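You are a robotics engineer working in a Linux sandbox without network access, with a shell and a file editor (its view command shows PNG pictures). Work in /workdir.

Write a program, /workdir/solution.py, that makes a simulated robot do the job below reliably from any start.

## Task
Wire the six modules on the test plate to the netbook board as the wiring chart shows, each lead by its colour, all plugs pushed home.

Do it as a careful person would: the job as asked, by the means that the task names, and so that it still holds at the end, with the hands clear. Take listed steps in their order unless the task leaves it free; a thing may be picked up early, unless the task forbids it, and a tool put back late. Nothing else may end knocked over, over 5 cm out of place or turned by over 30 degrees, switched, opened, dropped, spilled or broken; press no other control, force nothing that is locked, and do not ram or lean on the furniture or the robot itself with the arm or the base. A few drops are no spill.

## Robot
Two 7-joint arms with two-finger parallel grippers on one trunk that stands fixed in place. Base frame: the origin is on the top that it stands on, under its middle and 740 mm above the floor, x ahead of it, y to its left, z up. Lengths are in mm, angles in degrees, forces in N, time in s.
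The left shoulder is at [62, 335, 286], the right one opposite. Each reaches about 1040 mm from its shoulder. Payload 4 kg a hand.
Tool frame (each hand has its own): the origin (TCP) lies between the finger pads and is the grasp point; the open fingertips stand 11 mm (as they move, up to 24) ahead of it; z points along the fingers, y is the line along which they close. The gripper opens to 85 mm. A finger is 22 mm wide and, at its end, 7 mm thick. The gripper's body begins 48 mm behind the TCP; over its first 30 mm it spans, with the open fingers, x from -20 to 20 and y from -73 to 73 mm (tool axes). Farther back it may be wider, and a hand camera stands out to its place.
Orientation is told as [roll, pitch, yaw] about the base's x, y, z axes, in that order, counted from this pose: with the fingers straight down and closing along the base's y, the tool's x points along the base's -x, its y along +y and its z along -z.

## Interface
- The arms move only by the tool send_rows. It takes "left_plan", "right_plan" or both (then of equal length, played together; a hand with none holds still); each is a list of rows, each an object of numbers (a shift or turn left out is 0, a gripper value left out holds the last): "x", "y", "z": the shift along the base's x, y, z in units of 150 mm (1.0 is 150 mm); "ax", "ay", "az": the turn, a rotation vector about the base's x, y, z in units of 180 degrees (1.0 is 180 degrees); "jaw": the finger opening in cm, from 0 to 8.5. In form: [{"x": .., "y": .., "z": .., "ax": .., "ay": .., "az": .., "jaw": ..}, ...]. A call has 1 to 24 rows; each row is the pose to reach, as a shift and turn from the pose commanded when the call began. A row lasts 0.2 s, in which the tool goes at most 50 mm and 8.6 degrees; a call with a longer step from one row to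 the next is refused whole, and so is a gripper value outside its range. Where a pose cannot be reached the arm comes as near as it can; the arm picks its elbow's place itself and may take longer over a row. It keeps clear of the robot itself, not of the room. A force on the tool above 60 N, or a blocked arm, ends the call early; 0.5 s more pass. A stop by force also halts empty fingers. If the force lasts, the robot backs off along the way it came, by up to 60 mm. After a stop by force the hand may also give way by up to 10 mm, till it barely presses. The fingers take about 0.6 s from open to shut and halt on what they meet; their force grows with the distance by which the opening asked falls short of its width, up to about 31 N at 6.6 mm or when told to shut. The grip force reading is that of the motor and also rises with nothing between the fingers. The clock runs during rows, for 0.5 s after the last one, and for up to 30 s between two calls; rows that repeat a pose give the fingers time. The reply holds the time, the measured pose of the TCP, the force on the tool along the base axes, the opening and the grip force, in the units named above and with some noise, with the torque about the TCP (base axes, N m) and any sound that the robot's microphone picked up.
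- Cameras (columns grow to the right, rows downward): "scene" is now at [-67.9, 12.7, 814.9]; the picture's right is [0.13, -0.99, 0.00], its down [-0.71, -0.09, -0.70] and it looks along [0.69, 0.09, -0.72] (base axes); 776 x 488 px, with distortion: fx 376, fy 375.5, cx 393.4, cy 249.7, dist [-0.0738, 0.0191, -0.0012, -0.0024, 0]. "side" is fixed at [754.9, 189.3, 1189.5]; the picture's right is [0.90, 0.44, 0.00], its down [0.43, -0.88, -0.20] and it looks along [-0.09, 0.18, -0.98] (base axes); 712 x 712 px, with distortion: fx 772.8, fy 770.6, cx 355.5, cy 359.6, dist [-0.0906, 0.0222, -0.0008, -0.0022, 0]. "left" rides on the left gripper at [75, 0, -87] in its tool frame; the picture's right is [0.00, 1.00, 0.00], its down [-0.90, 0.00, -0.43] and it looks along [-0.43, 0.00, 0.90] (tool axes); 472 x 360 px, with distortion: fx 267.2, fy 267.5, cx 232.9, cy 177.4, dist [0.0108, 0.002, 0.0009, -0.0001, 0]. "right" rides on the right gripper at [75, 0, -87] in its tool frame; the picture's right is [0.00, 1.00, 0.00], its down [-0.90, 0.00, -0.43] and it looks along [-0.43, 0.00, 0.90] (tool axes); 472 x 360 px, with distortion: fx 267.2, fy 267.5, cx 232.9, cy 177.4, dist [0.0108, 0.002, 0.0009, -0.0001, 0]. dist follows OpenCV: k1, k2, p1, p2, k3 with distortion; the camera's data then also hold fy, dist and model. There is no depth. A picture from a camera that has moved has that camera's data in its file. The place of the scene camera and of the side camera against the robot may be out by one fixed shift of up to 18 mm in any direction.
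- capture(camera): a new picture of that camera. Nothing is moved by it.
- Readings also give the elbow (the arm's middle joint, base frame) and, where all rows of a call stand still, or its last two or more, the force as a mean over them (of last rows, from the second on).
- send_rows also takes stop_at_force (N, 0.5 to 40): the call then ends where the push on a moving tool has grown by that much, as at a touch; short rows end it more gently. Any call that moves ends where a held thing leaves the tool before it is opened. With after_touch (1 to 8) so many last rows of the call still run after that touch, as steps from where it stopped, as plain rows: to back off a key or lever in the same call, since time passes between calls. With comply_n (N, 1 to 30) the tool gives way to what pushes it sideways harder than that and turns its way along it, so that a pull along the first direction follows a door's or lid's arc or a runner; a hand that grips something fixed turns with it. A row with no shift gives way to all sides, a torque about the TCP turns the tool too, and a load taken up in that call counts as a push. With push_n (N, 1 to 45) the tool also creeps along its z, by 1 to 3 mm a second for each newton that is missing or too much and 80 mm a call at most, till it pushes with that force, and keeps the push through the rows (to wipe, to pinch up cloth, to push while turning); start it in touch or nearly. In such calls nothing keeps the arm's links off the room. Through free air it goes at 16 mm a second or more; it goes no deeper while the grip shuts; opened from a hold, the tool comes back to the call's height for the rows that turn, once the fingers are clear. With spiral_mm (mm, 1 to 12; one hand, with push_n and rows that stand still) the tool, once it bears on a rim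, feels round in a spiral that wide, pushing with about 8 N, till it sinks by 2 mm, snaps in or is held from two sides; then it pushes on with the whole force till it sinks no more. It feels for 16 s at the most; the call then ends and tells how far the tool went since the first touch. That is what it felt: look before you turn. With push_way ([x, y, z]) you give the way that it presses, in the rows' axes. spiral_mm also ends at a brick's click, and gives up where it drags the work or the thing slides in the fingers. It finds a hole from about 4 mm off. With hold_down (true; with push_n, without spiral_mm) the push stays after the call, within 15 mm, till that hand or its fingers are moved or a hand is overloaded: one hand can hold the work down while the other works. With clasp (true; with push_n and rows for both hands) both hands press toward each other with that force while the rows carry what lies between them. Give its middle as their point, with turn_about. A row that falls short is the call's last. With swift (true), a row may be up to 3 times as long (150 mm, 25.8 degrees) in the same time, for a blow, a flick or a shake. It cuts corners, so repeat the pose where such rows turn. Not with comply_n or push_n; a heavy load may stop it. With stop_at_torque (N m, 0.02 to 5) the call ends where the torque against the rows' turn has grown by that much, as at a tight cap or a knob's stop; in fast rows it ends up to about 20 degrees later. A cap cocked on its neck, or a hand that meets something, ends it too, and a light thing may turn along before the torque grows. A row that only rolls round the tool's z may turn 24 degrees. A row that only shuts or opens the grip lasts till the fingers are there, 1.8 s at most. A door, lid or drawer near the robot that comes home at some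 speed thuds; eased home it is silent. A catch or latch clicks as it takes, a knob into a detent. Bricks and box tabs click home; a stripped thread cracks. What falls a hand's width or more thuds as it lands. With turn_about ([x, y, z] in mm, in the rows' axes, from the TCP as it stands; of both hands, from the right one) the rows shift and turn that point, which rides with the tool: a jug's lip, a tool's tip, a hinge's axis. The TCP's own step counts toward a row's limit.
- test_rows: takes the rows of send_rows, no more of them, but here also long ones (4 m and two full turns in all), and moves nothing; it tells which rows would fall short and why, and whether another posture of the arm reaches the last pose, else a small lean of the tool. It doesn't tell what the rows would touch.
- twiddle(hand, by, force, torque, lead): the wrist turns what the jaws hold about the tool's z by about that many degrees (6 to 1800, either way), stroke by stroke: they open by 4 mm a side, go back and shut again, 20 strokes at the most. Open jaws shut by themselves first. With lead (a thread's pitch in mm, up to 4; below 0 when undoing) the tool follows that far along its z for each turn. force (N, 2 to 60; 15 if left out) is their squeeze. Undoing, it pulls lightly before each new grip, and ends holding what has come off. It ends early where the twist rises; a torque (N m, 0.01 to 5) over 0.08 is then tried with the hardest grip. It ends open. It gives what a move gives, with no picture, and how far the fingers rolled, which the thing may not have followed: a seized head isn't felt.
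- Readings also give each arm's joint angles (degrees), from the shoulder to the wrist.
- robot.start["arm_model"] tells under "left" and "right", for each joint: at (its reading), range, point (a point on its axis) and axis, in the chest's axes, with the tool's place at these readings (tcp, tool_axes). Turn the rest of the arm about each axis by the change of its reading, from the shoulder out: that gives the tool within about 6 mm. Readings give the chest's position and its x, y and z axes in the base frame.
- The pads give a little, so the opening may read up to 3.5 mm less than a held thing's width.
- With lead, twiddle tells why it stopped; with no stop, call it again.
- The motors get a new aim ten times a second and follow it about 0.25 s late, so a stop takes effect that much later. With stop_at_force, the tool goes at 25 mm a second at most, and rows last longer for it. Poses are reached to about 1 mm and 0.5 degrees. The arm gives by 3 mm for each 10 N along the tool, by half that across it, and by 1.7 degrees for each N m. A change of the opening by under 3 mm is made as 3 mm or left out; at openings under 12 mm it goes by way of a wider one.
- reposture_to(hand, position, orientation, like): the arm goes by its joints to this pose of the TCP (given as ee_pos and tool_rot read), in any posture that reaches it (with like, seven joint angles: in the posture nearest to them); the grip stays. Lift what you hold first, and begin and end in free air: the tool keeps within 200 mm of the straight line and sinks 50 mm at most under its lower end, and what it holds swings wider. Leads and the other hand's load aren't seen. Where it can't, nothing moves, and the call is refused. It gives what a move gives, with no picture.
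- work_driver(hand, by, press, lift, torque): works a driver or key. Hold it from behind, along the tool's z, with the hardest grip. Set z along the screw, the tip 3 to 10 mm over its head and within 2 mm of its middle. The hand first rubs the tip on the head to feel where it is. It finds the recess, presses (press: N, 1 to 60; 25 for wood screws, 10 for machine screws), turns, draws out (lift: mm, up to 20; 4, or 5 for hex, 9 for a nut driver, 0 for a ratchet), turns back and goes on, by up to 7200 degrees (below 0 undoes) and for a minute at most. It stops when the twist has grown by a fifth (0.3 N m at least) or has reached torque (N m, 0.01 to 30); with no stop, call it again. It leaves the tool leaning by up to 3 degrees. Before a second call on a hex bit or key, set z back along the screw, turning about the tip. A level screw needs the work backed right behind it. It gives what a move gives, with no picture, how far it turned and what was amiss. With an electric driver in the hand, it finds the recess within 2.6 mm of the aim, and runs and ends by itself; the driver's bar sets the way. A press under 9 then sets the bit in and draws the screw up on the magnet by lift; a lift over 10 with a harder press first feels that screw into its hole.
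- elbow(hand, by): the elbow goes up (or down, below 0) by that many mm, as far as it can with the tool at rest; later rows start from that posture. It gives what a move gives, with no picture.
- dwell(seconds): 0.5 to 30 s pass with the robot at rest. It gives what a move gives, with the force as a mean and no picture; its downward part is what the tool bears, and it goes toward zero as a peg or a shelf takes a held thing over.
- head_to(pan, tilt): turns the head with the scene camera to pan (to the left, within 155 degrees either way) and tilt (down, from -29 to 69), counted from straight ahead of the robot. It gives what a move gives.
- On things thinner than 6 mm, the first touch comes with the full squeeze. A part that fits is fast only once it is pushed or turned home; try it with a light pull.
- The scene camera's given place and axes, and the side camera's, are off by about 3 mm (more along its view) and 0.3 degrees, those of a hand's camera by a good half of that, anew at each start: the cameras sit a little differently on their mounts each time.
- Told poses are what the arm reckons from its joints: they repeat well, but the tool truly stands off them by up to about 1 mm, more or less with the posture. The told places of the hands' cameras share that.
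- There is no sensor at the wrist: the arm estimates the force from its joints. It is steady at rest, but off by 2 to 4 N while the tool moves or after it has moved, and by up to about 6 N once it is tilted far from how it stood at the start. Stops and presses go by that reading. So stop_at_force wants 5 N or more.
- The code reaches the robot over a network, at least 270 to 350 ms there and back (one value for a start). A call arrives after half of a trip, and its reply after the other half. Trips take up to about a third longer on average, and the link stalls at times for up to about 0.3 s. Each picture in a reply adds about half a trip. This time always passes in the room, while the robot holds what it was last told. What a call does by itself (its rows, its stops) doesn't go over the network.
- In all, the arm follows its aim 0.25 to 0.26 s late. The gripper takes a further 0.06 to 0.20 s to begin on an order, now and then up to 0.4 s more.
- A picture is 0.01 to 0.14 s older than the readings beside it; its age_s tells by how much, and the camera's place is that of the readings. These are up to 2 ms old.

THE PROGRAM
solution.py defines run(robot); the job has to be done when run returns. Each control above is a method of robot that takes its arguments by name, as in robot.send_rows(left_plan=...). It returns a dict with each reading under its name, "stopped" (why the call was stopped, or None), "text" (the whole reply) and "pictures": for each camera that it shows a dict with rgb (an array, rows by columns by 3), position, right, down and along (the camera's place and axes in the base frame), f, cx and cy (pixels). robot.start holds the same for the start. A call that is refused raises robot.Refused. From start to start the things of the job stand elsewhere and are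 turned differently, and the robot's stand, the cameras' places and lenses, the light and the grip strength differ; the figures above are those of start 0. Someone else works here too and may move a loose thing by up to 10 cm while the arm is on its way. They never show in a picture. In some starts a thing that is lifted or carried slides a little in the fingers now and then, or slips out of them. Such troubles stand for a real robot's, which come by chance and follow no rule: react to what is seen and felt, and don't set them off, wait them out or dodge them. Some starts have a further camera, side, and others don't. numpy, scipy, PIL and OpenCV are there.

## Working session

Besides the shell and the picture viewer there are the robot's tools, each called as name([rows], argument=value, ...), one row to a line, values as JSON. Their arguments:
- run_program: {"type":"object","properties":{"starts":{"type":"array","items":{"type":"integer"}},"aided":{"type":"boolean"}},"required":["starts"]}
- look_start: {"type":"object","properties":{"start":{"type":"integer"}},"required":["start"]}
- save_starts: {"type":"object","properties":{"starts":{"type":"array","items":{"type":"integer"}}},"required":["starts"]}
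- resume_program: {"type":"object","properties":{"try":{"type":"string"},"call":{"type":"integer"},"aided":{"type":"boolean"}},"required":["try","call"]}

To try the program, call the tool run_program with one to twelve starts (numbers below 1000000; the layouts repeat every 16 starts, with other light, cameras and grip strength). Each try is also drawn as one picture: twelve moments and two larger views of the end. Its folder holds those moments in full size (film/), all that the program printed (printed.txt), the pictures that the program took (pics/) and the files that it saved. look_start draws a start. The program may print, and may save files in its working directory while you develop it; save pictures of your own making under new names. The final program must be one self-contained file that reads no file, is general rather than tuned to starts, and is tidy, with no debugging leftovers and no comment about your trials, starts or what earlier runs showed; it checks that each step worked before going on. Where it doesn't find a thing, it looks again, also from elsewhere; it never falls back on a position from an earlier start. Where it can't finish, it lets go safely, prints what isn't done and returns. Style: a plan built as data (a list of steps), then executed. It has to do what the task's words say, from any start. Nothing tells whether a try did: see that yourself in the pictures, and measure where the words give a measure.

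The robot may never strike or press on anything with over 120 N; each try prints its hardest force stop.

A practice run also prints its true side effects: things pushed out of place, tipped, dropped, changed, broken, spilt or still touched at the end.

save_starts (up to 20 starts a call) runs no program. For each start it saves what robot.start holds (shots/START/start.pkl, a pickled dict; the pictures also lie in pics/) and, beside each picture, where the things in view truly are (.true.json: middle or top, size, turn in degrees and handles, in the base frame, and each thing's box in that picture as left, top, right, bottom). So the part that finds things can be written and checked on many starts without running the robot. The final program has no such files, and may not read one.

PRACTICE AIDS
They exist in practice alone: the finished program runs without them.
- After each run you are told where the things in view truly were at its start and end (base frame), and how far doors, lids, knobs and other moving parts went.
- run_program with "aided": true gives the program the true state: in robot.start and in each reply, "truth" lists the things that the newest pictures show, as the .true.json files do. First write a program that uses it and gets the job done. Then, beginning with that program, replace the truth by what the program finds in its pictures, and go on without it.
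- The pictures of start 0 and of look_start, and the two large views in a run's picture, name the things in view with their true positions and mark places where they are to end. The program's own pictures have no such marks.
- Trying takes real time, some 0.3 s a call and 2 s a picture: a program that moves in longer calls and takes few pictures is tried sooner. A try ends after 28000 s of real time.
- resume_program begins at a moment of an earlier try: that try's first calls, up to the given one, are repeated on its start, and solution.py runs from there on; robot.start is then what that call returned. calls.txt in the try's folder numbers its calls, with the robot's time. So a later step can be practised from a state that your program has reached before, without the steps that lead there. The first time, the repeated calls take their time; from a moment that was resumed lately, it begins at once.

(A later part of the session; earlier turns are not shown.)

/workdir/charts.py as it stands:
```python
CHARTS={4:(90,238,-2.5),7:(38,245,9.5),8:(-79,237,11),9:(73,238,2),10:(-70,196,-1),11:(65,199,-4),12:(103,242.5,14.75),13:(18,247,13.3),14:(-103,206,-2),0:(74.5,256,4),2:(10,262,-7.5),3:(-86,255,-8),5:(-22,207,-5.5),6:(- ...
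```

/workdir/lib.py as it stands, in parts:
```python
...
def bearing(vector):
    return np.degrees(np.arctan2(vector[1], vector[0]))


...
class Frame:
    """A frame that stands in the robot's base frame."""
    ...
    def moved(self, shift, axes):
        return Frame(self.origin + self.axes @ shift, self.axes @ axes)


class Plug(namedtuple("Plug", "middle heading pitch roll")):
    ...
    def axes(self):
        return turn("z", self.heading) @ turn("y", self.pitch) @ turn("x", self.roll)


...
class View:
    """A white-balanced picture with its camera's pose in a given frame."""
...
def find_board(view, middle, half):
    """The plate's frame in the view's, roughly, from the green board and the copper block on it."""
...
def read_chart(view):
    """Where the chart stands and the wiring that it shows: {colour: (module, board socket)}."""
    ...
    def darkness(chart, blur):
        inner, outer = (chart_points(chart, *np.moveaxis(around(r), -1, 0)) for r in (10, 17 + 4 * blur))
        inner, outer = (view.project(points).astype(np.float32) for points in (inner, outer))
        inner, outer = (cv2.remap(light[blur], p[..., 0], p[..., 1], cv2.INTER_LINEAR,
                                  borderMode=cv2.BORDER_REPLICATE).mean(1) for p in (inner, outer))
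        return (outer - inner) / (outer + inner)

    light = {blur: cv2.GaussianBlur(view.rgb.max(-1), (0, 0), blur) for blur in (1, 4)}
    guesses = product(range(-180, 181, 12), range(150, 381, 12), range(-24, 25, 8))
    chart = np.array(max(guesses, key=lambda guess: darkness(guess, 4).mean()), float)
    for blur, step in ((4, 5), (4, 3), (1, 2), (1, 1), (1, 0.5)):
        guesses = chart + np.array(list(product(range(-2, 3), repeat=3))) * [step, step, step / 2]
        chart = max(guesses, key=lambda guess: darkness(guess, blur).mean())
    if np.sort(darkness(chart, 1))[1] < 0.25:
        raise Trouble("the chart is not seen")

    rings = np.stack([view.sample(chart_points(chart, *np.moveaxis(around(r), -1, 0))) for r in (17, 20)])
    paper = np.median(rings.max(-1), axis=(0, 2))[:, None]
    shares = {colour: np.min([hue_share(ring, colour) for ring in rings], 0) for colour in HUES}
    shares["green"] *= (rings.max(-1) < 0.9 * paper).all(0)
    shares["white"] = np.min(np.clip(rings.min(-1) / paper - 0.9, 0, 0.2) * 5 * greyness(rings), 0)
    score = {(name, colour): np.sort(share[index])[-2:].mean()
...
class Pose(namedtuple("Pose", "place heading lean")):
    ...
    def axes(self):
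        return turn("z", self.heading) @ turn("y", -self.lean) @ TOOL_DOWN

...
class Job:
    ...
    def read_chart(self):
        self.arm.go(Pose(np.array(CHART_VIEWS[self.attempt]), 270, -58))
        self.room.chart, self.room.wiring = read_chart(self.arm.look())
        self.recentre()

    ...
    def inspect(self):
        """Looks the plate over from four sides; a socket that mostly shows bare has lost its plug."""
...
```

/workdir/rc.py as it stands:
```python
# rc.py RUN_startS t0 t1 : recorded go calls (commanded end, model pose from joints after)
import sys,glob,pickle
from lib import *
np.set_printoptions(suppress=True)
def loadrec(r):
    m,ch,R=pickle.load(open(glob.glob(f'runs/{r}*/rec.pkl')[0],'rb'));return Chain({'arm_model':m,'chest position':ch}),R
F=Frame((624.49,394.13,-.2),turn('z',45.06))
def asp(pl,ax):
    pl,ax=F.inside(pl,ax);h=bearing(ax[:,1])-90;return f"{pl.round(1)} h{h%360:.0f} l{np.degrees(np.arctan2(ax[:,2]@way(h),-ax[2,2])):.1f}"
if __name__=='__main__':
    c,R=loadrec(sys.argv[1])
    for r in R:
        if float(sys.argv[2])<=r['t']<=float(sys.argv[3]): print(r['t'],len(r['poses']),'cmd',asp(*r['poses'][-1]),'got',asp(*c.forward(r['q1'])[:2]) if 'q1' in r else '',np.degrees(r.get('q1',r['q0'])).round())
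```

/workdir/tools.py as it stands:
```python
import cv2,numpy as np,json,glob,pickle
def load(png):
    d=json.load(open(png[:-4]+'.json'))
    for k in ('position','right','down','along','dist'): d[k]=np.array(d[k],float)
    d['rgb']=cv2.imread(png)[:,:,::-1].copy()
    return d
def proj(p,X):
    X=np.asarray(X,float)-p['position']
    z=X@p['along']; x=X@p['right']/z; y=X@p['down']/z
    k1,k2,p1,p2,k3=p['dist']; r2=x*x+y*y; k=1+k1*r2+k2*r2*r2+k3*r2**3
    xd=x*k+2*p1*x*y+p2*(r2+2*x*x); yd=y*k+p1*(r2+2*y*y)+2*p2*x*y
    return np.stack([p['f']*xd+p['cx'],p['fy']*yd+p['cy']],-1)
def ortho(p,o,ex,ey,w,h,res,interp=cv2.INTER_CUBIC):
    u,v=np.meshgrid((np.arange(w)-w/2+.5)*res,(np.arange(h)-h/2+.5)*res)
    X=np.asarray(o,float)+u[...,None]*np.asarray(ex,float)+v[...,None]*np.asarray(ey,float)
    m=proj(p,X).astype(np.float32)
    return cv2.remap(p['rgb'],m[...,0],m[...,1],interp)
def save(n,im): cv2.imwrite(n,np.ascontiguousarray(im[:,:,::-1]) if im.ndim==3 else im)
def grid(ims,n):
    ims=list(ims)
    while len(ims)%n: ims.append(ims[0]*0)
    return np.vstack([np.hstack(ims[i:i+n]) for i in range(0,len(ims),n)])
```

View /workdir/runs/049_start614/film.png

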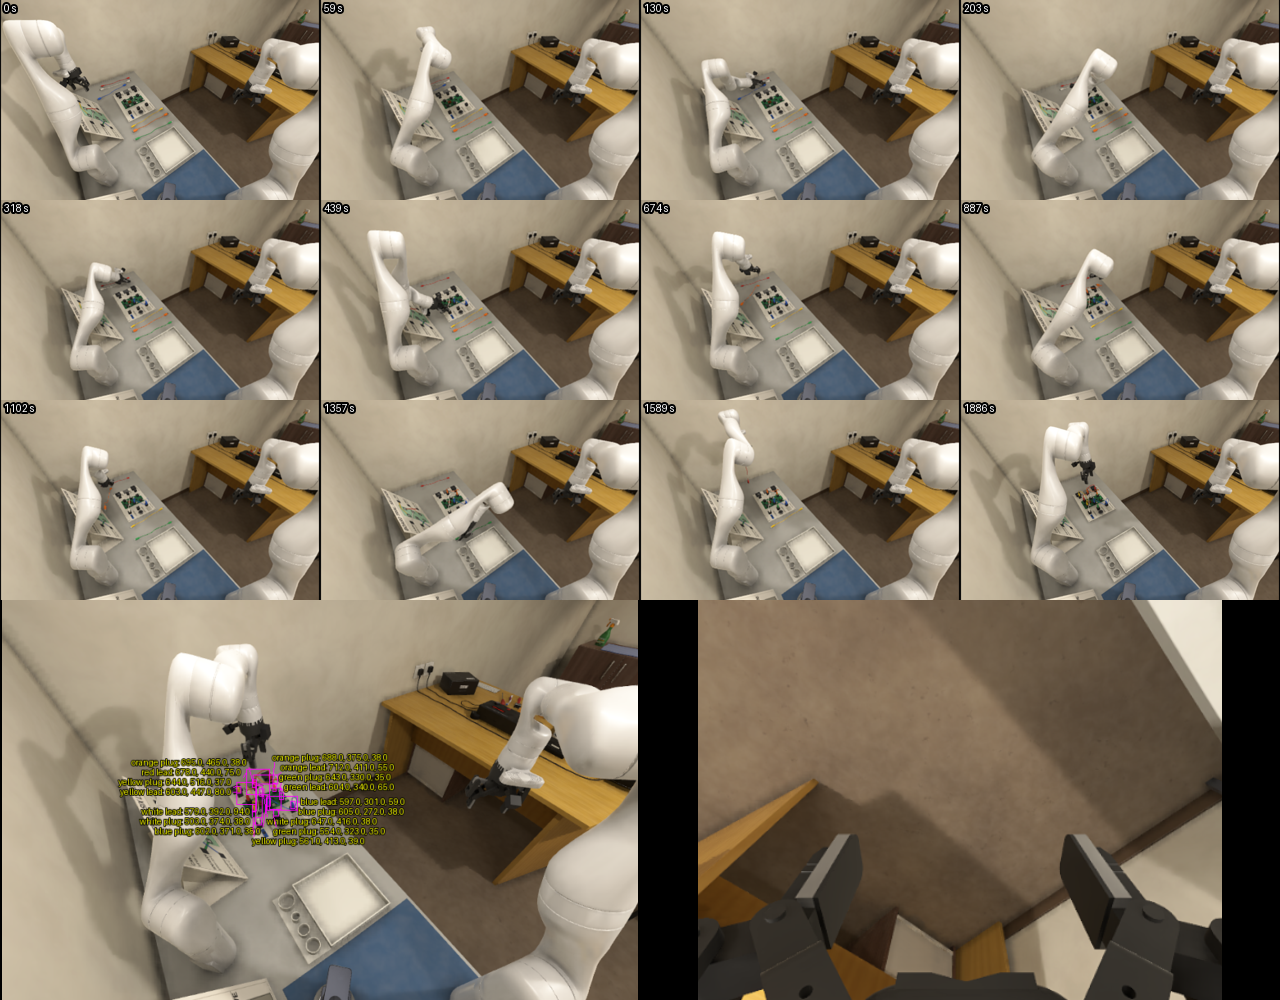

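View /workdir/runs/049_start610/film.png

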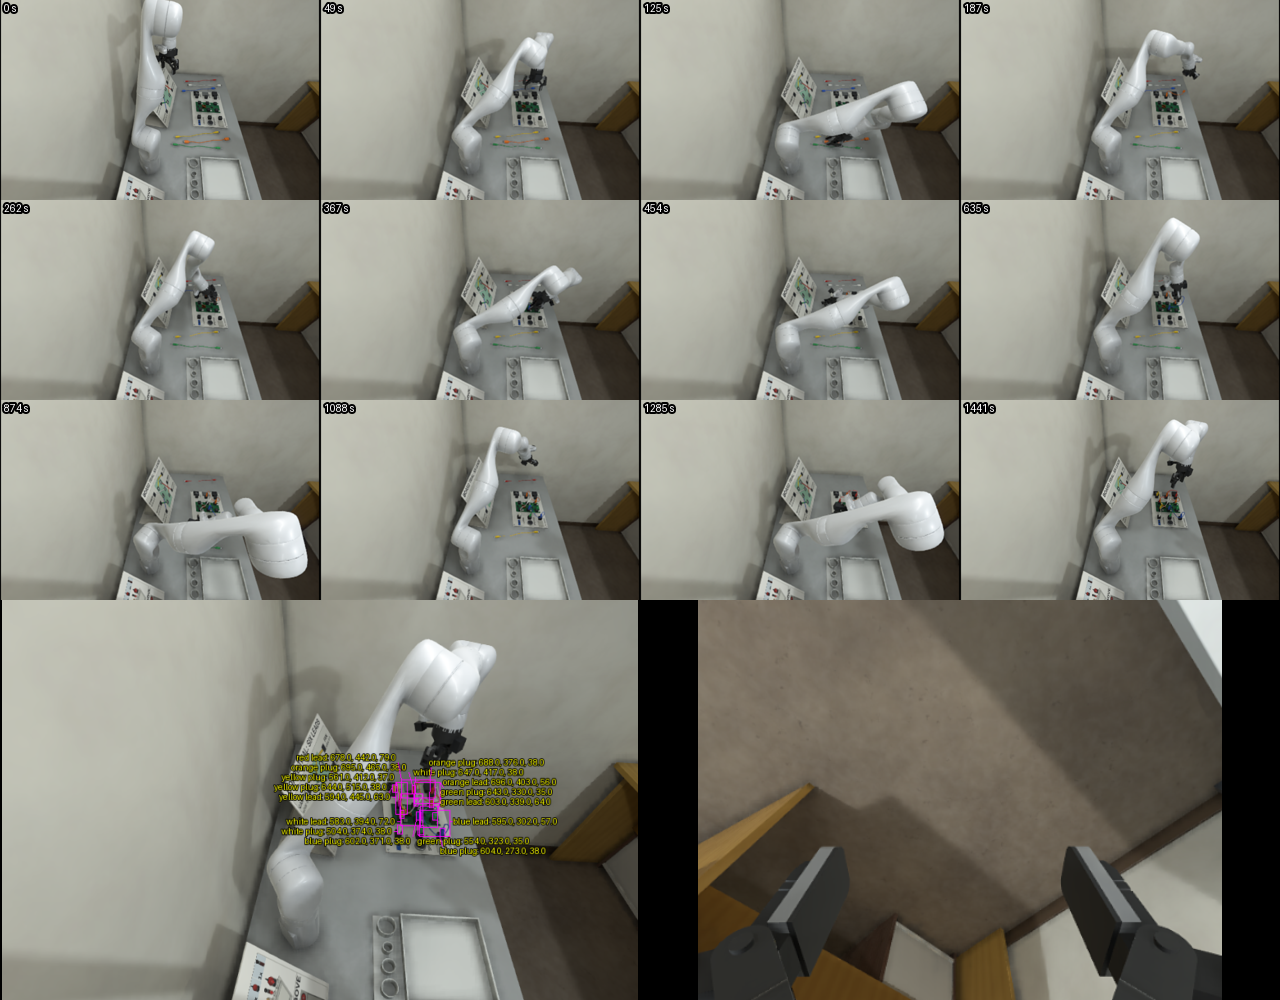

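```bash
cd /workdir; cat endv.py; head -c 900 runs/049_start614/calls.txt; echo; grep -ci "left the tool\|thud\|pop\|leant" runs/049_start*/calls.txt
```

```text
# endv.py cols scale cx,cy,half views RUN... : zoom of the last inspection views round a place
import sys,json
from rc import *
from tools import grid
def views(run,n=4):
    d=glob.glob(f'runs/{run}*')[0];fs=sorted(glob.glob(d+'/pics/*_left.png'),key=lambda f:int(f.split('/')[-1].split('_')[0]))[-n:]
    return [(View(dict(json.load(open(f[:-3]+'json')),rgb=cv2.imread(f)[...,::-1]),F),f) for f in fs]
if __name__=='__main__':
    n,sc=int(sys.argv[1]),float(sys.argv[2]);x,y,h=map(int,sys.argv[3].split(','));ims=[]
    for run in sys.argv[5:]:
        V=views(run)
        for k in map(int,sys.argv[4]):
            v,f=V[k];u,w=v.project([x,y,50]).astype(int);im=cv2.copyMakeBorder(cv2.imread(f),200,200,200,200,0)[w+200-h:w+200+h,u+200-h:u+200+h]
            im=cv2.resize(im,None,fx=sc,fy=sc,interpolation=cv2.INTER_CUBIC);cv2.putText(im,run[-3:],(4,14),0,.5,(255,0,255),2);ims.append(im)
    cv2.imwrite('v/a.png',grid(ims,n))
1 2.1 s send_rows
2 6.8 s send_rows
3 7.2 s capture
4 10.2 s send_rows
5 10.6 s capture
6 21.6 s send_rows
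7 24.6 s send_rows
8 24.9 s capture
9 26.8 s send_rows
10 27.2 s capture
11 29.3 s send_rows
12 31.2 s reposture_to
13 33.0 s reposture_to
14 34.9 s send_rows
15 35.3 s capture
16 39.2 s send_rows
17 39.6 s capture
18 44.3 s send_rows
19 46.1 s reposture_to
20 48.2 s reposture_to
21 49.4 s send_rows
22 49.7 s capture
23 53.5 s send_rows
24 53.9 s capture
25 58.6 s send_rows
26 58.9 s capture
27 64.8 s send_rows
28 65.2 s capture
29 98.8 s send_rows
30 100.7 s reposture_to
31 102.6 s reposture_to
32 104.2 s send_rows
33 106.9 s send_rows
34 107.3 s capture
35 115.0 s send_rows
36 117.0 s reposture_to
37 119.0 s reposture_to
38 121.0 s send_rows
39 121.4 s capture
40 123.6 s send_rows
41 123.9 s capture
42 130.2 s send_rows
43 131.7 s send_rows
44 133.2 s send_rows
45 134.7 s send_row
runs/049_start608/calls.txt:0
runs/049_start609/calls.txt:0
runs/049_start610/calls.txt:0
runs/049_start611/calls.txt:0
runs/049_start612/calls.txt:0
runs/049_start613/calls.txt:0
runs/049_start614/calls.txt:0
runs/049_start615/calls.txt:0
runs/049_start616/calls.txt:0
runs/049_start617/calls.txt:0
runs/049_start618/calls.txt:0
runs/049_start619/calls.txt:0
```

run_program(starts=[620,621,622,623,624,625,626,627,628,629,630,631])

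```text
start 620: the program ran to its end; ended at 1241 s after 585 calls; force stops 0; side effects: none; picture: runs/050_start620/film.png
truly, at the start (base frame, mm): white lead middle [815.0, 584.0, 2.0]; white plug middle [915.0, 497.0, 5.0], turned 49.0 degrees; white plug middle [716.0, 670.0, 5.0], turned 49.0 degrees; green lead middle [382.0, 192.0, 2.0]; green plug middle [489.0, 111.0, 6.0], turned 53.0 degrees; green plug middle [275.0, 272.0, 6.0], turned 53.0 degrees; blue lead middle [770.0, 552.0, 2.0]; blue plug middle [856.0, 453.0, 5.0], turned 41.0 degrees; blue plug middle [684.0, 652.0, 5.0], turned 41.0 degrees; yellow lead middle [390.0, 312.0, 2.0]; yellow plug middle [499.0, 237.0, 6.0], turned 55.0 degrees; yellow plug middle [282.0, 387.0, 6.0], turned 55.0 degrees; orange lead middle [492.0, 218.0, 2.0]; orange plug middle [609.0, 158.0, 5.0], turned 63.0 degrees; orange plug middle [375.0, 277.0, 5.0], turned 63.0 degrees; red lead middle [863.0, 627.0, 2.0]
truly, at the end (base frame, mm): white lead middle [558.0, 384.0, 60.0]; white plug middle [646.0, 416.0, 39.0], turned -135.0 degrees; white plug middle [504.0, 375.0, 38.0], turned -135.0 degrees; green lead middle [604.0, 339.0, 62.0]; green plug middle [643.0, 330.0, 35.0], turned 15.0 degrees; green plug middle [554.0, 323.0, 36.0], turned 1.0 degrees; blue lead middle [595.0, 303.0, 60.0]; blue plug middle [602.0, 371.0, 38.0], turned 45.0 degrees; blue plug middle [605.0, 272.0, 38.0], turned 45.0 degrees; yellow lead middle [594.0, 445.0, 63.0]; yellow plug middle [561.0, 413.0, 37.0], turned 105.0 degrees; yellow plug middle [644.0, 515.0, 38.0], turned 74.0 degrees; orange lead middle [700.0, 408.0, 52.0]; orange plug middle [695.0, 465.0, 38.0], turned -136.0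 degrees; orange plug middle [688.0, 375.0, 38.0], turned 45.0 degrees; red lead middle [677.0, 441.0, 78.0]

start 621: the program ran to its end; ended at 1202 s after 567 calls; force stops 0; side effects: none; picture: runs/050_start621/film.png
truly, at the start (base frame, mm): white lead middle [797.0, 620.0, 2.0]; white plug middle [872.0, 511.0, 5.0], turned 35.0 degrees; white plug middle [723.0, 728.0, 5.0], turned 35.0 degrees; green lead middle [337.0, 238.0, 2.0]; green plug middle [436.0, 148.0, 6.0], turned 48.0 degrees; green plug middle [238.0, 328.0, 6.0], turned 48.0 degrees; blue lead middle [708.0, 638.0, 2.0]; blue plug middle [779.0, 527.0, 5.0], turned 33.0 degrees; blue plug middle [636.0, 748.0, 5.0], turned 33.0 degrees; yellow lead middle [399.0, 270.0, 2.0]; yellow plug middle [513.0, 203.0, 6.0], turned 60.0 degrees; yellow plug middle [285.0, 337.0, 6.0], turned 60.0 degrees; orange lead middle [419.0, 208.0, 2.0]; orange plug middle [528.0, 134.0, 5.0], turned 56.0 degrees; orange plug middle [310.0, 282.0, 5.0], turned 56.0 degrees; red lead middle [766.0, 691.0, 2.0]
truly, at the end (base frame, mm): white lead middle [579.0, 388.0, 92.0]; white plug middle [647.0, 417.0, 38.0], turned -135.0 degrees; white plug middle [503.0, 374.0, 38.0], turned 45.0 degrees; green lead middle [604.0, 339.0, 65.0]; green plug middle [643.0, 330.0, 35.0], turned 15.0 degrees; green plug middle [554.0, 323.0, 35.0], turned 1.0 degrees; blue lead middle [596.0, 304.0, 61.0]; blue plug middle [605.0, 272.0, 38.0], turned -135.0 degrees; blue plug middle [602.0, 371.0, 38.0], turned -134.0 degrees; yellow lead middle [601.0, 448.0, 79.0]; yellow plug middle [561.0, 412.0, 37.0], turned 105.0 degrees; yellow plug middle [644.0, 516.0, 37.0], turned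 75.0 degrees; orange lead middle [698.0, 403.0, 55.0]; orange plug middle [695.0, 464.0, 39.0], turned -136.0 degrees; orange plug middle [688.0, 376.0, 38.0], turned 45.0 degrees; red lead middle [672.0, 436.0, 71.0]

start 622: the program ran to its end; ended at 1183 s after 557 calls; force stops 0; side effects: none; picture: runs/050_start622/film.png
truly, at the start (base frame, mm): white lead middle [812.0, 572.0, 2.0]; white plug middle [908.0, 482.0, 5.0], turned 47.0 degrees; white plug middle [715.0, 662.0, 5.0], turned 47.0 degrees; green lead middle [405.0, 165.0, 2.0]; green plug middle [508.0, 79.0, 6.0], turned 50.0 degrees; green plug middle [302.0, 251.0, 6.0], turned 50.0 degrees; blue lead middle [690.0, 640.0, 2.0]; blue plug middle [795.0, 560.0, 5.0], turned 53.0 degrees; blue plug middle [585.0, 720.0, 5.0], turned 53.0 degrees; yellow lead middle [471.0, 253.0, 2.0]; yellow plug middle [569.0, 166.0, 6.0], turned 49.0 degrees; yellow plug middle [372.0, 340.0, 6.0], turned 48.0 degrees; orange lead middle [454.0, 196.0, 2.0]; orange plug middle [539.0, 96.0, 5.0], turned 41.0 degrees; orange plug middle [368.0, 296.0, 5.0], turned 41.0 degrees; red lead middle [797.0, 663.0, 2.0]
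truly, at the end (base frame, mm): white lead middle [558.0, 383.0, 60.0]; white plug middle [646.0, 416.0, 38.0], turned -135.0 degrees; white plug middle [503.0, 374.0, 38.0], turned -135.0 degrees; green lead middle [594.0, 308.0, 66.0]; green plug middle [643.0, 330.0, 35.0], turned 15.0 degrees; green plug middle [554.0, 323.0, 35.0], turned -15.0 degrees; blue lead middle [596.0, 305.0, 58.0]; blue plug middle [604.0, 272.0, 38.0], turned -135.0 degrees; blue plug middle [602.0, 371.0, 38.0], turned -135.0 degrees; yellow lead middle [593.0, 446.0, 64.0]; yellow plug middle [561.0, 413.0, 38.0], turned 105.0 degrees; yellow plug middle [644.0, 515.0, 38.0], turned 74.0 degrees; orange lead middle [700.0, 405.0, 54.0]; orange plug middle [688.0, 375.0, 38.0], turned -136.0 degrees; orange plug middle [695.0, 465.0, 38.0], turned 44.0 degrees; red lead middle [677.0, 442.0, 78.0]

start 623: the program ran to its end; ended at 1262 s after 572 calls; force stops 0; side effects: none; picture: runs/050_start623/film.png
truly, at the start (base frame, mm): white lead middle [800.0, 583.0, 2.0]; white plug middle [884.0, 482.0, 5.0], turned 37.0 degrees; white plug middle [721.0, 687.0, 5.0], turned 32.0 degrees; green lead middle [387.0, 228.0, 2.0]; green plug middle [482.0, 134.0, 6.0], turned 42.0 degrees; green plug middle [289.0, 319.0, 6.0], turned 44.0 degrees; blue lead middle [737.0, 544.0, 2.0]; blue plug middle [840.0, 462.0, 5.0], turned 52.0 degrees; blue plug middle [633.0, 625.0, 5.0], turned 52.0 degrees; yellow lead middle [447.0, 280.0, 2.0]; yellow plug middle [527.0, 176.0, 6.0], turned 38.0 degrees; yellow plug middle [366.0, 383.0, 6.0], turned 38.0 degrees; orange lead middle [429.0, 182.0, 4.0]; orange plug middle [509.0, 78.0, 5.0], turned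 39.0 degrees; orange plug middle [350.0, 287.0, 5.0], turned 37.0 degrees; red lead middle [801.0, 636.0, 3.0]
truly, at the end (base frame, mm): white lead middle [583.0, 403.0, 77.0]; white plug middle [647.0, 416.0, 38.0], turned -134.0 degrees; white plug middle [503.0, 374.0, 38.0], turned 45.0 degrees; green lead middle [602.0, 332.0, 59.0]; green plug middle [643.0, 330.0, 35.0], turned 15.0 degrees; green plug middle [554.0, 323.0, 35.0], turned 15.0 degrees; blue lead middle [614.0, 340.0, 81.0]; blue plug middle [605.0, 272.0, 38.0], turned 45.0 degrees; blue plug middle [602.0, 371.0, 38.0], turned -136.0 degrees; yellow lead middle [595.0, 447.0, 63.0]; yellow plug middle [561.0, 413.0, 38.0], turned 105.0 degrees; yellow plug middle [644.0, 515.0, 37.0], turned 74.0 degrees; orange lead middle [712.0, 412.0, 60.0]; orange plug middle [695.0, 464.0, 38.0], turned -136.0 degrees; orange plug middle [688.0, 376.0, 38.0], turned 45.0 degrees; red lead middle [671.0, 435.0, 68.0]

start 624: the program ran to its end; ended at 1221 s after 558 calls; force stops 0; side effects: none; picture: runs/050_start624/film.png
truly, at the start (base frame, mm): white lead middle [824.0, 570.0, 2.0]; white plug middle [904.0, 465.0, 5.0], turned 37.0 degrees; white plug middle [744.0, 674.0, 5.0], turned 37.0 degrees; green lead middle [368.0, 275.0, 2.0]; green plug middle [442.0, 163.0, 6.0], turned 33.0 degrees; green plug middle [295.0, 387.0, 6.0], turned 32.0 degrees; blue lead middle [754.0, 578.0, 2.0]; blue plug middle [854.0, 494.0, 5.0], turned 50.0 degrees; blue plug middle [653.0, 662.0, 5.0], turned 50.0 degrees; yellow lead middle [464.0, 286.0, 2.0]; yellow plug middle [539.0, 178.0, 6.0], turned 35.0 degrees; yellow plug middle [389.0, 394.0, 6.0],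 turned 35.0 degrees; orange lead middle [423.0, 181.0, 3.0]; orange plug middle [480.0, 63.0, 5.0], turned 28.0 degrees; orange plug middle [380.0, 305.0, 5.0], turned 14.0 degrees; red lead middle [790.0, 663.0, 2.0]
truly, at the end (base frame, mm): white lead middle [582.0, 396.0, 71.0]; white plug middle [503.0, 374.0, 38.0], turned 45.0 degrees; white plug middle [647.0, 417.0, 38.0], turned 45.0 degrees; green lead middle [601.0, 317.0, 54.0]; green plug middle [554.0, 323.0, 36.0], turned -45.0 degrees; green plug middle [643.0, 330.0, 35.0], turned -15.0 degrees; blue lead middle [593.0, 304.0, 55.0]; blue plug middle [602.0, 371.0, 38.0], turned 46.0 degrees; blue plug middle [605.0, 273.0, 38.0], turned 45.0 degrees; yellow lead middle [593.0, 445.0, 64.0]; yellow plug middle [644.0, 515.0, 39.0], turned -91.0 degrees; yellow plug middle [561.0, 413.0, 37.0], turned -75.0 degrees; orange lead middle [713.0, 408.0, 58.0]; orange plug middle [688.0, 376.0, 38.0], turned -135.0 degrees; orange plug middle [695.0, 465.0, 38.0], turned 45.0 degrees; red lead middle [678.0, 443.0, 77.0]
Trying to wire the white lead: the plug is not where it was seen

start 625: the program ran to its end; ended at 1227 s after 560 calls; force stops 0; side effects: none; picture: runs/050_start625/film.png
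truly, at the start (base frame, mm): white lead middle [830.0, 602.0, 2.0]; white plug middle [899.0, 490.0, 5.0], turned 32.0 degrees; white plug middle [760.0, 714.0, 5.0], turned 32.0 degrees; green lead middle [368.0, 246.0, 2.0]; green plug middle [470.0, 159.0, 6.0], turned 50.0 degrees; green plug middle [265.0, 332.0, 6.0], turned 50.0 degrees; blue lead middle [774.0, 559.0, 2.0]; blue plug middle [868.0, 467.0, 5.0], turned 46.0 degrees; blue plug middle [680.0, 650.0, 5.0], turned 46.0 degrees; yellow lead middle [489.0, 249.0, 2.0]; yellow plug middle [578.0, 152.0, 6.0], turned 43.0 degrees; yellow plug middle [399.0, 346.0, 6.0], turned 43.0 degrees; orange lead middle [406.0, 256.0, 2.0]; orange plug middle [505.0, 169.0, 5.0], turned 49.0 degrees; orange plug middle [306.0, 342.0, 5.0], turned 49.0 degrees; red lead middle [730.0, 660.0, 2.0]
truly, at the end (base frame, mm): white lead middle [558.0, 383.0, 59.0]; white plug middle [646.0, 416.0, 38.0], turned -135.0 degrees; white plug middle [503.0, 374.0, 38.0], turned -135.0 degrees; green lead middle [605.0, 341.0, 66.0]; green plug middle [643.0, 330.0, 35.0], turned 15.0 degrees; green plug middle [554.0, 323.0, 36.0], turned 0.0 degrees; blue lead middle [596.0, 303.0, 61.0]; blue plug middle [602.0, 371.0, 38.0], turned 46.0 degrees; blue plug middle [604.0, 272.0, 38.0], turned 45.0 degrees; yellow lead middle [596.0, 449.0, 78.0]; yellow plug middle [644.0, 515.0, 38.0], turned -92.0 degrees; yellow plug middle [561.0, 413.0, 38.0], turned -75.0 degrees; orange lead middle [702.0, 404.0, 55.0]; orange plug middle [688.0, 376.0, 38.0], turned -136.0 degrees; orange plug middle [695.0, 465.0, 38.0], turned 45.0 degrees; red lead middle [671.0, 436.0, 69.0]

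start 626: the program ran to its end; ended at 1175 s after 552 calls; force stops 0; side effects: none; picture: runs/050_start626/film.png
truly, at the start (base frame, mm): white lead middle [817.0, 571.0, 2.0]; white plug middle [917.0, 486.0, 5.0], turned 50.0 degrees; white plug middle [716.0, 656.0, 5.0], turned 50.0 degrees; green lead middle [330.0, 245.0, 2.0]; green plug middle [423.0, 148.0, 6.0], turned 44.0 degrees; green plug middle [237.0, 341.0, 6.0], turned 43.0 degrees; blue lead middle [732.0, 568.0, 2.0]; blue plug middle [843.0, 497.0, 5.0], turned 58.0 degrees; blue plug middle [621.0, 638.0, 5.0], turned 58.0 degrees; yellow lead middle [395.0, 295.0, 2.0]; yellow plug middle [505.0, 222.0, 6.0], turned 57.0 degrees; yellow plug middle [284.0, 367.0, 6.0], turned 57.0 degrees; orange lead middle [406.0, 225.0, 2.0]; orange plug middle [514.0, 151.0, 5.0], turned 57.0 degrees; orange plug middle [303.0, 307.0, 5.0], turned 48.0 degrees; red lead middle [840.0, 633.0, 2.0]
truly, at the end (base frame, mm): white lead middle [582.0, 395.0, 72.0]; white plug middle [503.0, 374.0, 38.0], turned 44.0 degrees; white plug middle [647.0, 417.0, 38.0], turned 45.0 degrees; green lead middle [603.0, 339.0, 64.0]; green plug middle [643.0, 330.0, 36.0], turned 15.0 degrees; green plug middle [554.0, 323.0, 36.0], turned 0.0 degrees; blue lead middle [596.0, 301.0, 59.0]; blue plug middle [602.0, 371.0, 38.0], turned 46.0 degrees; blue plug middle [604.0, 273.0, 38.0], turned 45.0 degrees; yellow lead middle [600.0, 450.0, 78.0]; yellow plug middle [561.0, 413.0, 38.0], turned 105.0 degrees; yellow plug middle [644.0, 516.0, 37.0], turned 75.0 degrees; orange lead middle [709.0, 413.0, 56.0]; orange plug middle [688.0, 376.0, 38.0], turned -135.0 degrees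; orange plug middle [695.0, 464.0, 38.0], turned 45.0 degrees; red lead middle [678.0, 442.0, 77.0]

start 627: the program ran to its end; ended at 1165 s after 544 calls; force stops 0; side effects: none; picture: runs/050_start627/film.png
truly, at the start (base frame, mm): white lead middle [801.0, 580.0, 2.0]; white plug middle [895.0, 488.0, 5.0], turned 46.0 degrees; white plug middle [707.0, 672.0, 5.0], turned 46.0 degrees; green lead middle [383.0, 184.0, 2.0]; green plug middle [474.0, 86.0, 6.0], turned 43.0 degrees; green plug middle [292.0, 282.0, 6.0], turned 43.0 degrees; blue lead middle [710.0, 602.0, 2.0]; blue plug middle [796.0, 502.0, 5.0], turned 41.0 degrees; blue plug middle [624.0, 701.0, 5.0], turned 41.0 degrees; yellow lead middle [433.0, 273.0, 3.0]; yellow plug middle [527.0, 180.0, 6.0], turned 45.0 degrees; yellow plug middle [339.0, 365.0, 6.0], turned 45.0 degrees; orange lead middle [470.0, 225.0, 2.0]; orange plug middle [581.0, 154.0, 5.0], turned 58.0 degrees; orange plug middle [359.0, 295.0, 5.0], turned 58.0 degrees; red lead middle [849.0, 651.0, 2.0]
truly, at the end (base frame, mm): white lead middle [575.0, 386.0, 80.0]; white plug middle [647.0, 417.0, 38.0], turned -136.0 degrees; white plug middle [503.0, 374.0, 38.0], turned 44.0 degrees; green lead middle [605.0, 331.0, 58.0]; green plug middle [643.0, 330.0, 35.0], turned 15.0 degrees; green plug middle [554.0, 323.0, 35.0], turned 0.0 degrees; blue lead middle [595.0, 304.0, 61.0]; blue plug middle [604.0, 272.0, 39.0], turned -135.0 degrees; blue plug middle [602.0, 371.0, 38.0], turned -134.0 degrees; yellow lead middle [600.0, 450.0, 78.0]; yellow plug middle [561.0, 413.0, 38.0], turned 105.0 degrees; yellow plug middle [644.0, 516.0, 37.0], turned 74.0 degrees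; orange lead middle [696.0, 403.0, 55.0]; orange plug middle [688.0, 375.0, 38.0], turned -136.0 degrees; orange plug middle [695.0, 465.0, 38.0], turned 44.0 degrees; red lead middle [677.0, 442.0, 77.0]

start 628: the program ran to its end; ended at 1187 s after 548 calls; force stops 0; side effects: none; picture: runs/050_start628/film.png
truly, at the start (base frame, mm): white lead middle [829.0, 557.0, 2.0]; white plug middle [925.0, 467.0, 5.0], turned 47.0 degrees; white plug middle [733.0, 646.0, 5.0], turned 47.0 degrees; green lead middle [366.0, 258.0, 2.0]; green plug middle [455.0, 158.0, 6.0], turned 41.0 degrees; green plug middle [276.0, 358.0, 6.0], turned 42.0 degrees; blue lead middle [735.0, 569.0, 2.0]; blue plug middle [848.0, 503.0, 5.0], turned 60.0 degrees; blue plug middle [621.0, 635.0, 5.0], turned 60.0 degrees; yellow lead middle [467.0, 276.0, 2.0]; yellow plug middle [544.0, 169.0, 6.0], turned 36.0 degrees; yellow plug middle [390.0, 382.0, 6.0], turned 36.0 degrees; orange lead middle [407.0, 183.0, 3.0]; orange plug middle [485.0, 77.0, 5.0], turned 42.0 degrees; orange plug middle [339.0, 295.0, 6.0], turned 32.0 degrees; red lead middle [845.0, 639.0, 2.0]
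truly, at the end (base frame, mm): white lead middle [583.0, 395.0, 72.0]; white plug middle [503.0, 374.0, 38.0], turned 45.0 degrees; white plug middle [647.0, 417.0, 38.0], turned 45.0 degrees; green lead middle [603.0, 318.0, 53.0]; green plug middle [554.0, 323.0, 36.0], turned -45.0 degrees; green plug middle [643.0, 330.0, 35.0], turned -15.0 degrees; blue lead middle [588.0, 308.0, 63.0]; blue plug middle [602.0, 371.0, 38.0], turned 45.0 degrees; blue plug middle [605.0, 273.0, 39.0], turned 45.0 degrees; yellow lead middle [601.0, 449.0, 79.0]; yellow plug middle [644.0, 516.0, 37.0], turned -91.0 degrees; yellow plug middle [561.0, 412.0, 38.0], turned -75.0 degrees; orange lead middle [712.0, 410.0, 58.0]; orange plug middle [688.0, 376.0, 38.0], turned -135.0 degrees; orange plug middle [695.0, 464.0, 38.0], turned 44.0 degrees; red lead middle [678.0, 446.0, 75.0]

start 629: the program ran to its end; ended at 1221 s after 548 calls; force stops 0; side effects: none; picture: runs/050_start629/film.png
truly, at the start (base frame, mm): white lead middle [836.0, 573.0, 2.0]; white plug middle [929.0, 479.0, 5.0], turned 45.0 degrees; white plug middle [743.0, 666.0, 5.0], turned 45.0 degrees; green lead middle [340.0, 259.0, 2.0]; green plug middle [447.0, 178.0, 6.0], turned 53.0 degrees; green plug middle [233.0, 339.0, 6.0], turned 53.0 degrees; blue lead middle [748.0, 598.0, 2.0]; blue plug middle [826.0, 492.0, 5.0], turned 37.0 degrees; blue plug middle [669.0, 703.0, 5.0], turned 37.0 degrees; yellow lead middle [468.0, 255.0, 2.0]; yellow plug middle [562.0, 162.0, 6.0], turned 45.0 degrees; yellow plug middle [374.0, 347.0, 6.0], turned 45.0 degrees; orange lead middle [431.0, 217.0, 2.0]; orange plug middle [529.0, 129.0, 5.0], turned 48.0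 degrees; orange plug middle [333.0, 305.0, 5.0], turned 48.0 degrees; red lead middle [785.0, 656.0, 2.0]
truly, at the end (base frame, mm): white lead middle [577.0, 389.0, 86.0]; white plug middle [647.0, 417.0, 38.0], turned -136.0 degrees; white plug middle [503.0, 374.0, 38.0], turned 44.0 degrees; green lead middle [587.0, 303.0, 75.0]; green plug middle [643.0, 330.0, 36.0], turned 15.0 degrees; green plug middle [554.0, 323.0, 35.0], turned -30.0 degrees; blue lead middle [606.0, 328.0, 77.0]; blue plug middle [602.0, 372.0, 38.0], turned 45.0 degrees; blue plug middle [605.0, 272.0, 38.0], turned 45.0 degrees; yellow lead middle [602.0, 448.0, 79.0]; yellow plug middle [561.0, 413.0, 37.0], turned 105.0 degrees; yellow plug middle [645.0, 515.0, 38.0], turned 75.0 degrees; orange lead middle [704.0, 405.0, 55.0]; orange plug middle [688.0, 376.0, 38.0], turned -135.0 degrees; orange plug middle [695.0, 464.0, 38.0], turned 44.0 degrees; red lead middle [676.0, 440.0, 76.0]

start 630: the program ran to its end; ended at 47 s after 20 calls; force stops 0; side effects: none; picture: runs/050_start630/film.png
truly, at the start (base frame, mm): white lead middle [797.0, 629.0, 2.0]; white plug middle [879.0, 526.0, 5.0], turned 39.0 degrees; white plug middle [714.0, 731.0, 5.0], turned 39.0 degrees; green lead middle [396.0, 159.0, 2.0]; green plug middle [485.0, 58.0, 6.0], turned 42.0 degrees; green plug middle [307.0, 259.0, 6.0], turned 42.0 degrees; blue lead middle [706.0, 618.0, 2.0]; blue plug middle [815.0, 544.0, 5.0], turned 56.0 degrees; blue plug middle [597.0, 691.0, 5.0], turned 56.0 degrees; yellow lead middle [495.0, 232.0, 2.0]; yellow plug middle [596.0, 148.0, 6.0], turned 50.0 degrees; yellow plug middle [394.0, 316.0, 6.0], turned 50.0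 degrees; orange lead middle [458.0, 197.0, 2.0]; orange plug middle [550.0, 103.0, 5.0], turned 45.0 degrees; orange plug middle [366.0, 290.0, 5.0], turned 44.0 degrees; red lead middle [841.0, 649.0, 2.0]
truly, at the end (base frame, mm): white lead middle [797.0, 629.0, 2.0]; white plug middle [879.0, 526.0, 5.0], turned 39.0 degrees; white plug middle [714.0, 731.0, 5.0], turned 39.0 degrees; green lead middle [396.0, 159.0, 2.0]; green plug middle [485.0, 58.0, 6.0], turned 42.0 degrees; green plug middle [307.0, 259.0, 6.0], turned 42.0 degrees; blue lead middle [706.0, 618.0, 2.0]; blue plug middle [815.0, 544.0, 5.0], turned 56.0 degrees; blue plug middle [597.0, 691.0, 5.0], turned 56.0 degrees; yellow lead middle [495.0, 232.0, 2.0]; yellow plug middle [596.0, 148.0, 6.0], turned 50.0 degrees; yellow plug middle [394.0, 316.0, 6.0], turned 50.0 degrees; orange lead middle [458.0, 197.0, 2.0]; orange plug middle [550.0, 103.0, 5.0], turned 45.0 degrees; orange plug middle [366.0, 290.0, 5.0], turned 44.0 degrees; red lead middle [841.0, 649.0, 2.0]
Trying to read the chart: the chart is not seen
Trying to read the chart: the arm fell short
Trying to read the chart: the arm fell short
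Trying to read the chart: the arm fell short
Not done: could not read the chart; nothing is wired.

start 631: the program ran to its end; ended at 1160 s after 559 calls; force stops 0; side effects: none; picture: runs/050_start631/film.png
truly, at the start (base frame, mm): white lead middle [853.0, 573.0, 2.0]; white plug middle [968.0, 509.0, 5.0], turned 61.0 degrees; white plug middle [738.0, 637.0, 5.0], turned 61.0 degrees; green lead middle [348.0, 227.0, 2.0]; green plug middle [427.0, 118.0, 6.0], turned 36.0 degrees; green plug middle [269.0, 335.0, 6.0], turned 36.0 degrees; blue lead middle [758.0, 577.0, 2.0]; blue plug middle [839.0, 473.0, 5.0], turned 38.0 degrees; blue plug middle [677.0, 680.0, 5.0], turned 38.0 degrees; yellow lead middle [497.0, 234.0, 2.0]; yellow plug middle [586.0, 137.0, 6.0], turned 43.0 degrees; yellow plug middle [408.0, 331.0, 6.0], turned 43.0 degrees; orange lead middle [423.0, 257.0, 2.0]; orange plug middle [509.0, 157.0, 5.0], turned 41.0 degrees; orange plug middle [337.0, 356.0, 5.0], turned 41.0 degrees; red lead middle [813.0, 672.0, 2.0]
truly, at the end (base frame, mm): white lead middle [576.0, 399.0, 72.0]; white plug middle [647.0, 416.0, 38.0], turned -135.0 degrees; white plug middle [503.0, 374.0, 38.0], turned 45.0 degrees; green lead middle [585.0, 303.0, 76.0]; green plug middle [643.0, 330.0, 36.0], turned 15.0 degrees; green plug middle [554.0, 323.0, 36.0], turned -30.0 degrees; blue lead middle [594.0, 307.0, 63.0]; blue plug middle [602.0, 371.0, 38.0], turned 46.0 degrees; blue plug middle [605.0, 272.0, 38.0], turned 45.0 degrees; yellow lead middle [609.0, 446.0, 79.0]; yellow plug middle [644.0, 516.0, 38.0], turned -105.0 degrees; yellow plug middle [561.0, 413.0, 37.0], turned -75.0 degrees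; orange lead middle [702.0, 404.0, 54.0]; orange plug middle [688.0, 375.0, 38.0], turned -135.0 degrees; orange plug middle [695.0, 465.0, 38.0], turned 44.0 degrees; red lead middle [678.0, 442.0, 78.0]
```

```bash
cd /workdir; cat runs/050_start630/calls.txt | tr '\n' ';'; ls runs/050_start630/pics; python3 - <<'E'
import cv2,glob,json,numpy as np
from tools import grid
fs=sorted(glob.glob('runs/050_start630/pics/*.png'))
ims=[]
for f in fs:
    if 'right' in f or 'side' in f: continue
    j=json.load(open(f[:-3]+'json'));print(f,np.round(j['position']),np.round(j['along'],2))
    im=cv2.imread(f);ims.append(cv2.resize(im,(560,400)))
cv2.imwrite('v/b.png',grid(ims,2))
E
python3 endv.py 6 1.0 66,-7,105 1 050_start620 050_start621 050_start622 050_start623 050_start624 050_start625 050_start626 050_start627 050_start628 050_start629 050_start631
```

```text
1 1.3 s send_rows;2 4.5 s send_rows;3 4.9 s capture;4 8.2 s send_rows;5 8.5 s capture;6 16.1 s send_rows;7 19.3 s send_rows;8 21.4 s reposture_to;9 24.5 s send_rows;10 25.7 s send_rows;11 28.9 s send_rows;12 29.9 s reposture_to;13 32.8 s send_rows;14 34.0 s send_rows;15 36.9 s send_rows;16 38.1 s reposture_to;17 41.1 s send_rows;18 42.4 s send_rows;19 45.3 s send_rows;20 46.6 s reposture_to;000_left.json
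000_left.png
000_right.json
000_right.png
000_scene.json
000_scene.png
000_side.json
000_side.png
003_left.json
003_left.png
006_left.json
006_left.png
runs/050_start630/pics/000_left.png [316. 521. 386.] [ 0.43 -0.   -0.9 ]
runs/050_start630/pics/000_scene.png [-65.  21. 822.] [ 0.73  0.16 -0.66]
runs/050_start630/pics/003_left.png [546. 438. 419.] [ 0.19 -0.19 -0.96]
runs/050_start630/pics/006_left.png [547. 389. 385.] [-0.38  0.38 -0.85]
```

View /workdir/v/b.png

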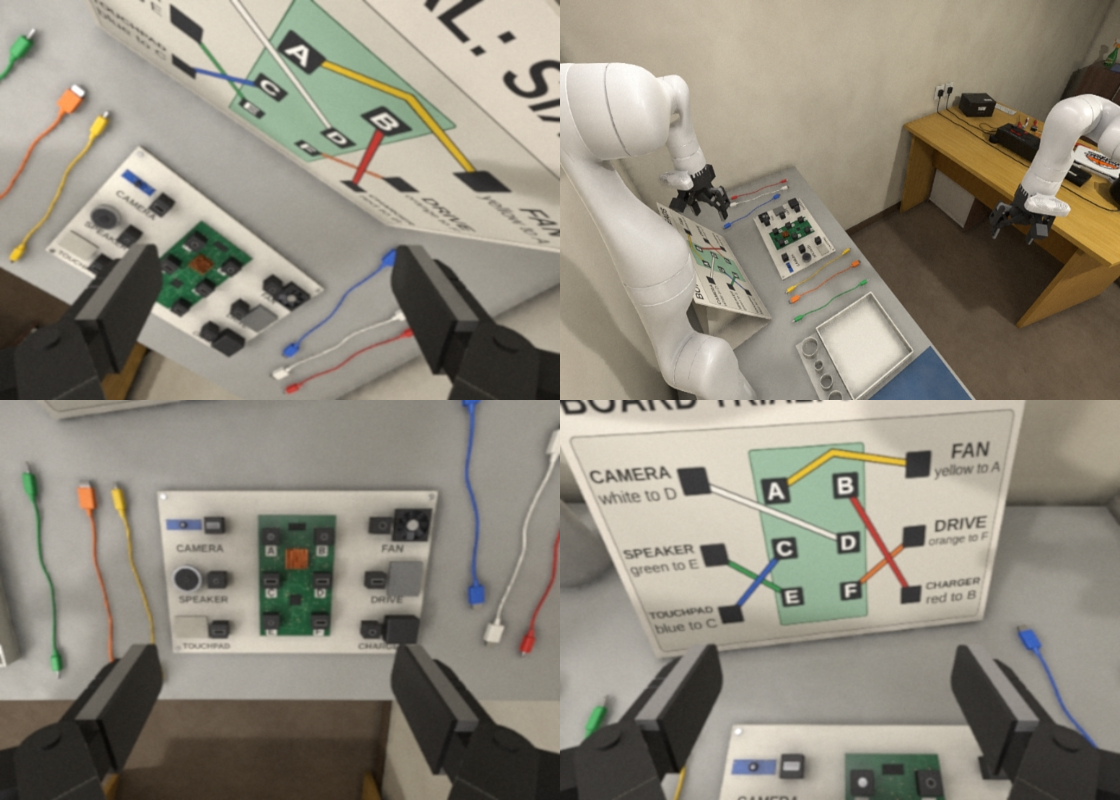

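View /workdir/v/a.png

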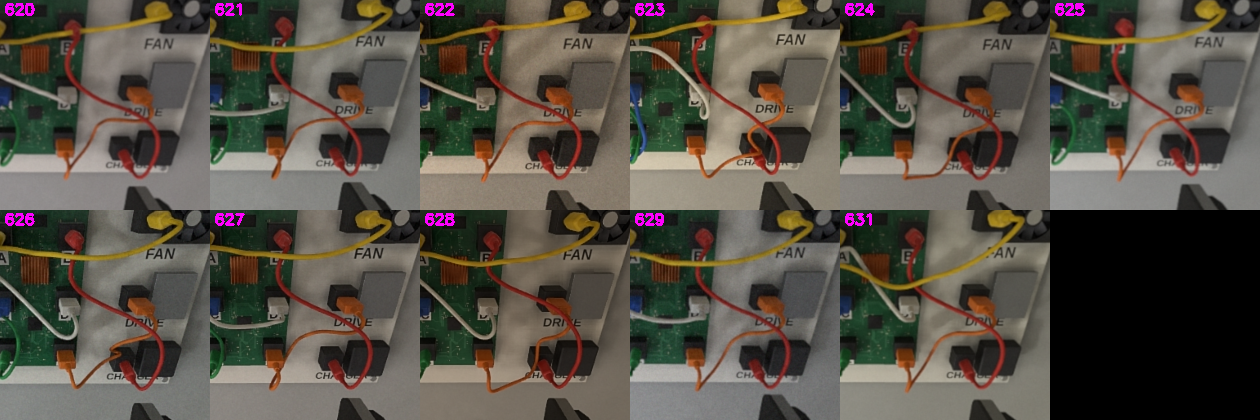

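```bash
cd /workdir; cat > ch1.py <<'E'
import sys,json,glob,inspect
import lib
from lib import *
np.set_printoptions(suppress=True,precision=2)
def pic(f): return dict(json.load(open(f[:-3]+'json')),rgb=cv2.imread(f)[...,::-1])
def chart_view(d):
    fs=sorted(glob.glob(d+'/pics/*_left.png'));F=Frame()
    F=Frame(*find_board(View(pic(d+'/pics/000_scene.png'),F,on_hand=False),(550,0),(550,900)))
    F=F.moved(*find_board(View(pic(fs[1]),F),(0,0),250))
    return View(pic(fs[2]),F),F
if __name__=='__main__':
    src=inspect.getsource(read_chart).replace("    for blur, step in","    print('  coarse',chart,darkness(chart,4).mean().round(3),end='')\n    for blur, step in").replace("    if np.sort(dark","    print(' fine',chart,darkness(chart,4).mean().round(3),np.sort(darkness(chart,1))[[0,1,6]]);lib.D=darkness\n    if np.sort(dark")
    exec(src)
    from charts import CHARTS
    for d in sorted(glob.glob('runs/050_*')):
        v,F=chart_view(d);print(d[-3:],F.origin,bearing(F.axes[:,0]).round(1),end='')
        try: read_chart(v)
        except Trouble as e:
            c=CHARTS[int(d[-3:])%16];print('   ',e,'true',c,lib.D(c,4).mean(),np.sort(lib.D(c,1)))
E
OMP_NUM_THREADS=1 python3 ch1.py; cat charts.py | head -20
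```

```text
620 [622. 392.   0.] 45.0  coarse [108. 246.  16.] 0.208 fine [106.   243.5   14.25] 0.218 [0.28 0.32 0.44]
621 [623.37 398.34   0.  ] 45.0  coarse [ 24. 246.  16.] 0.201 fine [ 16.  245.5  13.5] 0.23 [0.28 0.33 0.38]
622 [623.17 393.17   0.  ] 45.0  coarse [-96. 210.   0.] 0.192 fine [-104.5   204.5    -2.25] 0.253 [0.36 0.37 0.46]
623 [622. 396.   0.] 45.0  coarse [-24. 246.   8.] 0.21 fine [-31.5  244.5    4.75] 0.237 [0.27 0.3  0.4 ]
624 [624.34 392.69   0.  ] 45.0  coarse [ 84. 258.   8.] 0.186 fine [ 73.5  259.     3.75] 0.228 [0.28 0.34 0.44]
625 [620.83 396.49   0.  ] 45.0  coarse [-12. 210.   0.] 0.213 fine [-12.5 206.    1.5] 0.232 [0.27 0.33 0.42]
626 [622.69 395.03   0.  ] 45.0  coarse [ 12. 258.  -8.] 0.228 fine [ 11.  260.5  -7.5] 0.237 [0.32 0.33 0.44]
627 [623.17 395.51   0.  ] 45.0  coarse [-84. 258.  -8.] 0.231 fine [-86.5  255.5   -7.75] 0.241 [0.35 0.35 0.46]
628 [621.03 393.66   0.  ] 45.0  coarse [ 96. 234.   0.] 0.22 fine [ 91.   238.    -2.75] 0.248 [0.37 0.43 0.51]
629 [622.   396.97   0.  ] 45.0  coarse [-24. 210.  -8.] 0.205 fine [-24.   204.    -6.25] 0.24 [0.27 0.33 0.4 ]
630 [624.83 395.51   0.  ] 45.0  coarse [-72. 234.   8.] 0.214 fine [-72.5 233.    8. ] 0.214 [0.22 0.24 0.32]
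    the chart is not seen true (-71, 231, 8) 0.209505 [0.21 0.21 0.22 0.22 0.26 0.28 0.3  0.33 0.36 0.38 0.42 0.42]
631 [621.51 395.51   0.  ] 45.0  coarse [ 36. 246.   8.] 0.221 fine [ 37.5 243.    9. ] 0.229 [0.3  0.33 0.43]
CHARTS={4:(90,238,-2.5),7:(38,245,9.5),8:(-79,237,11),9:(73,238,2),10:(-70,196,-1),11:(65,199,-4),12:(103,242.5,14.75),13:(18,247,13.3),14:(-103,206,-2),0:(74.5,256,4),2:(10,262,-7.5),3:(-86,255,-8),5:(-22,207,-5.5),6:(-71,231,8),15:(-33,243,4.5),1:(-15.0, 207.5, 0.8)}
```

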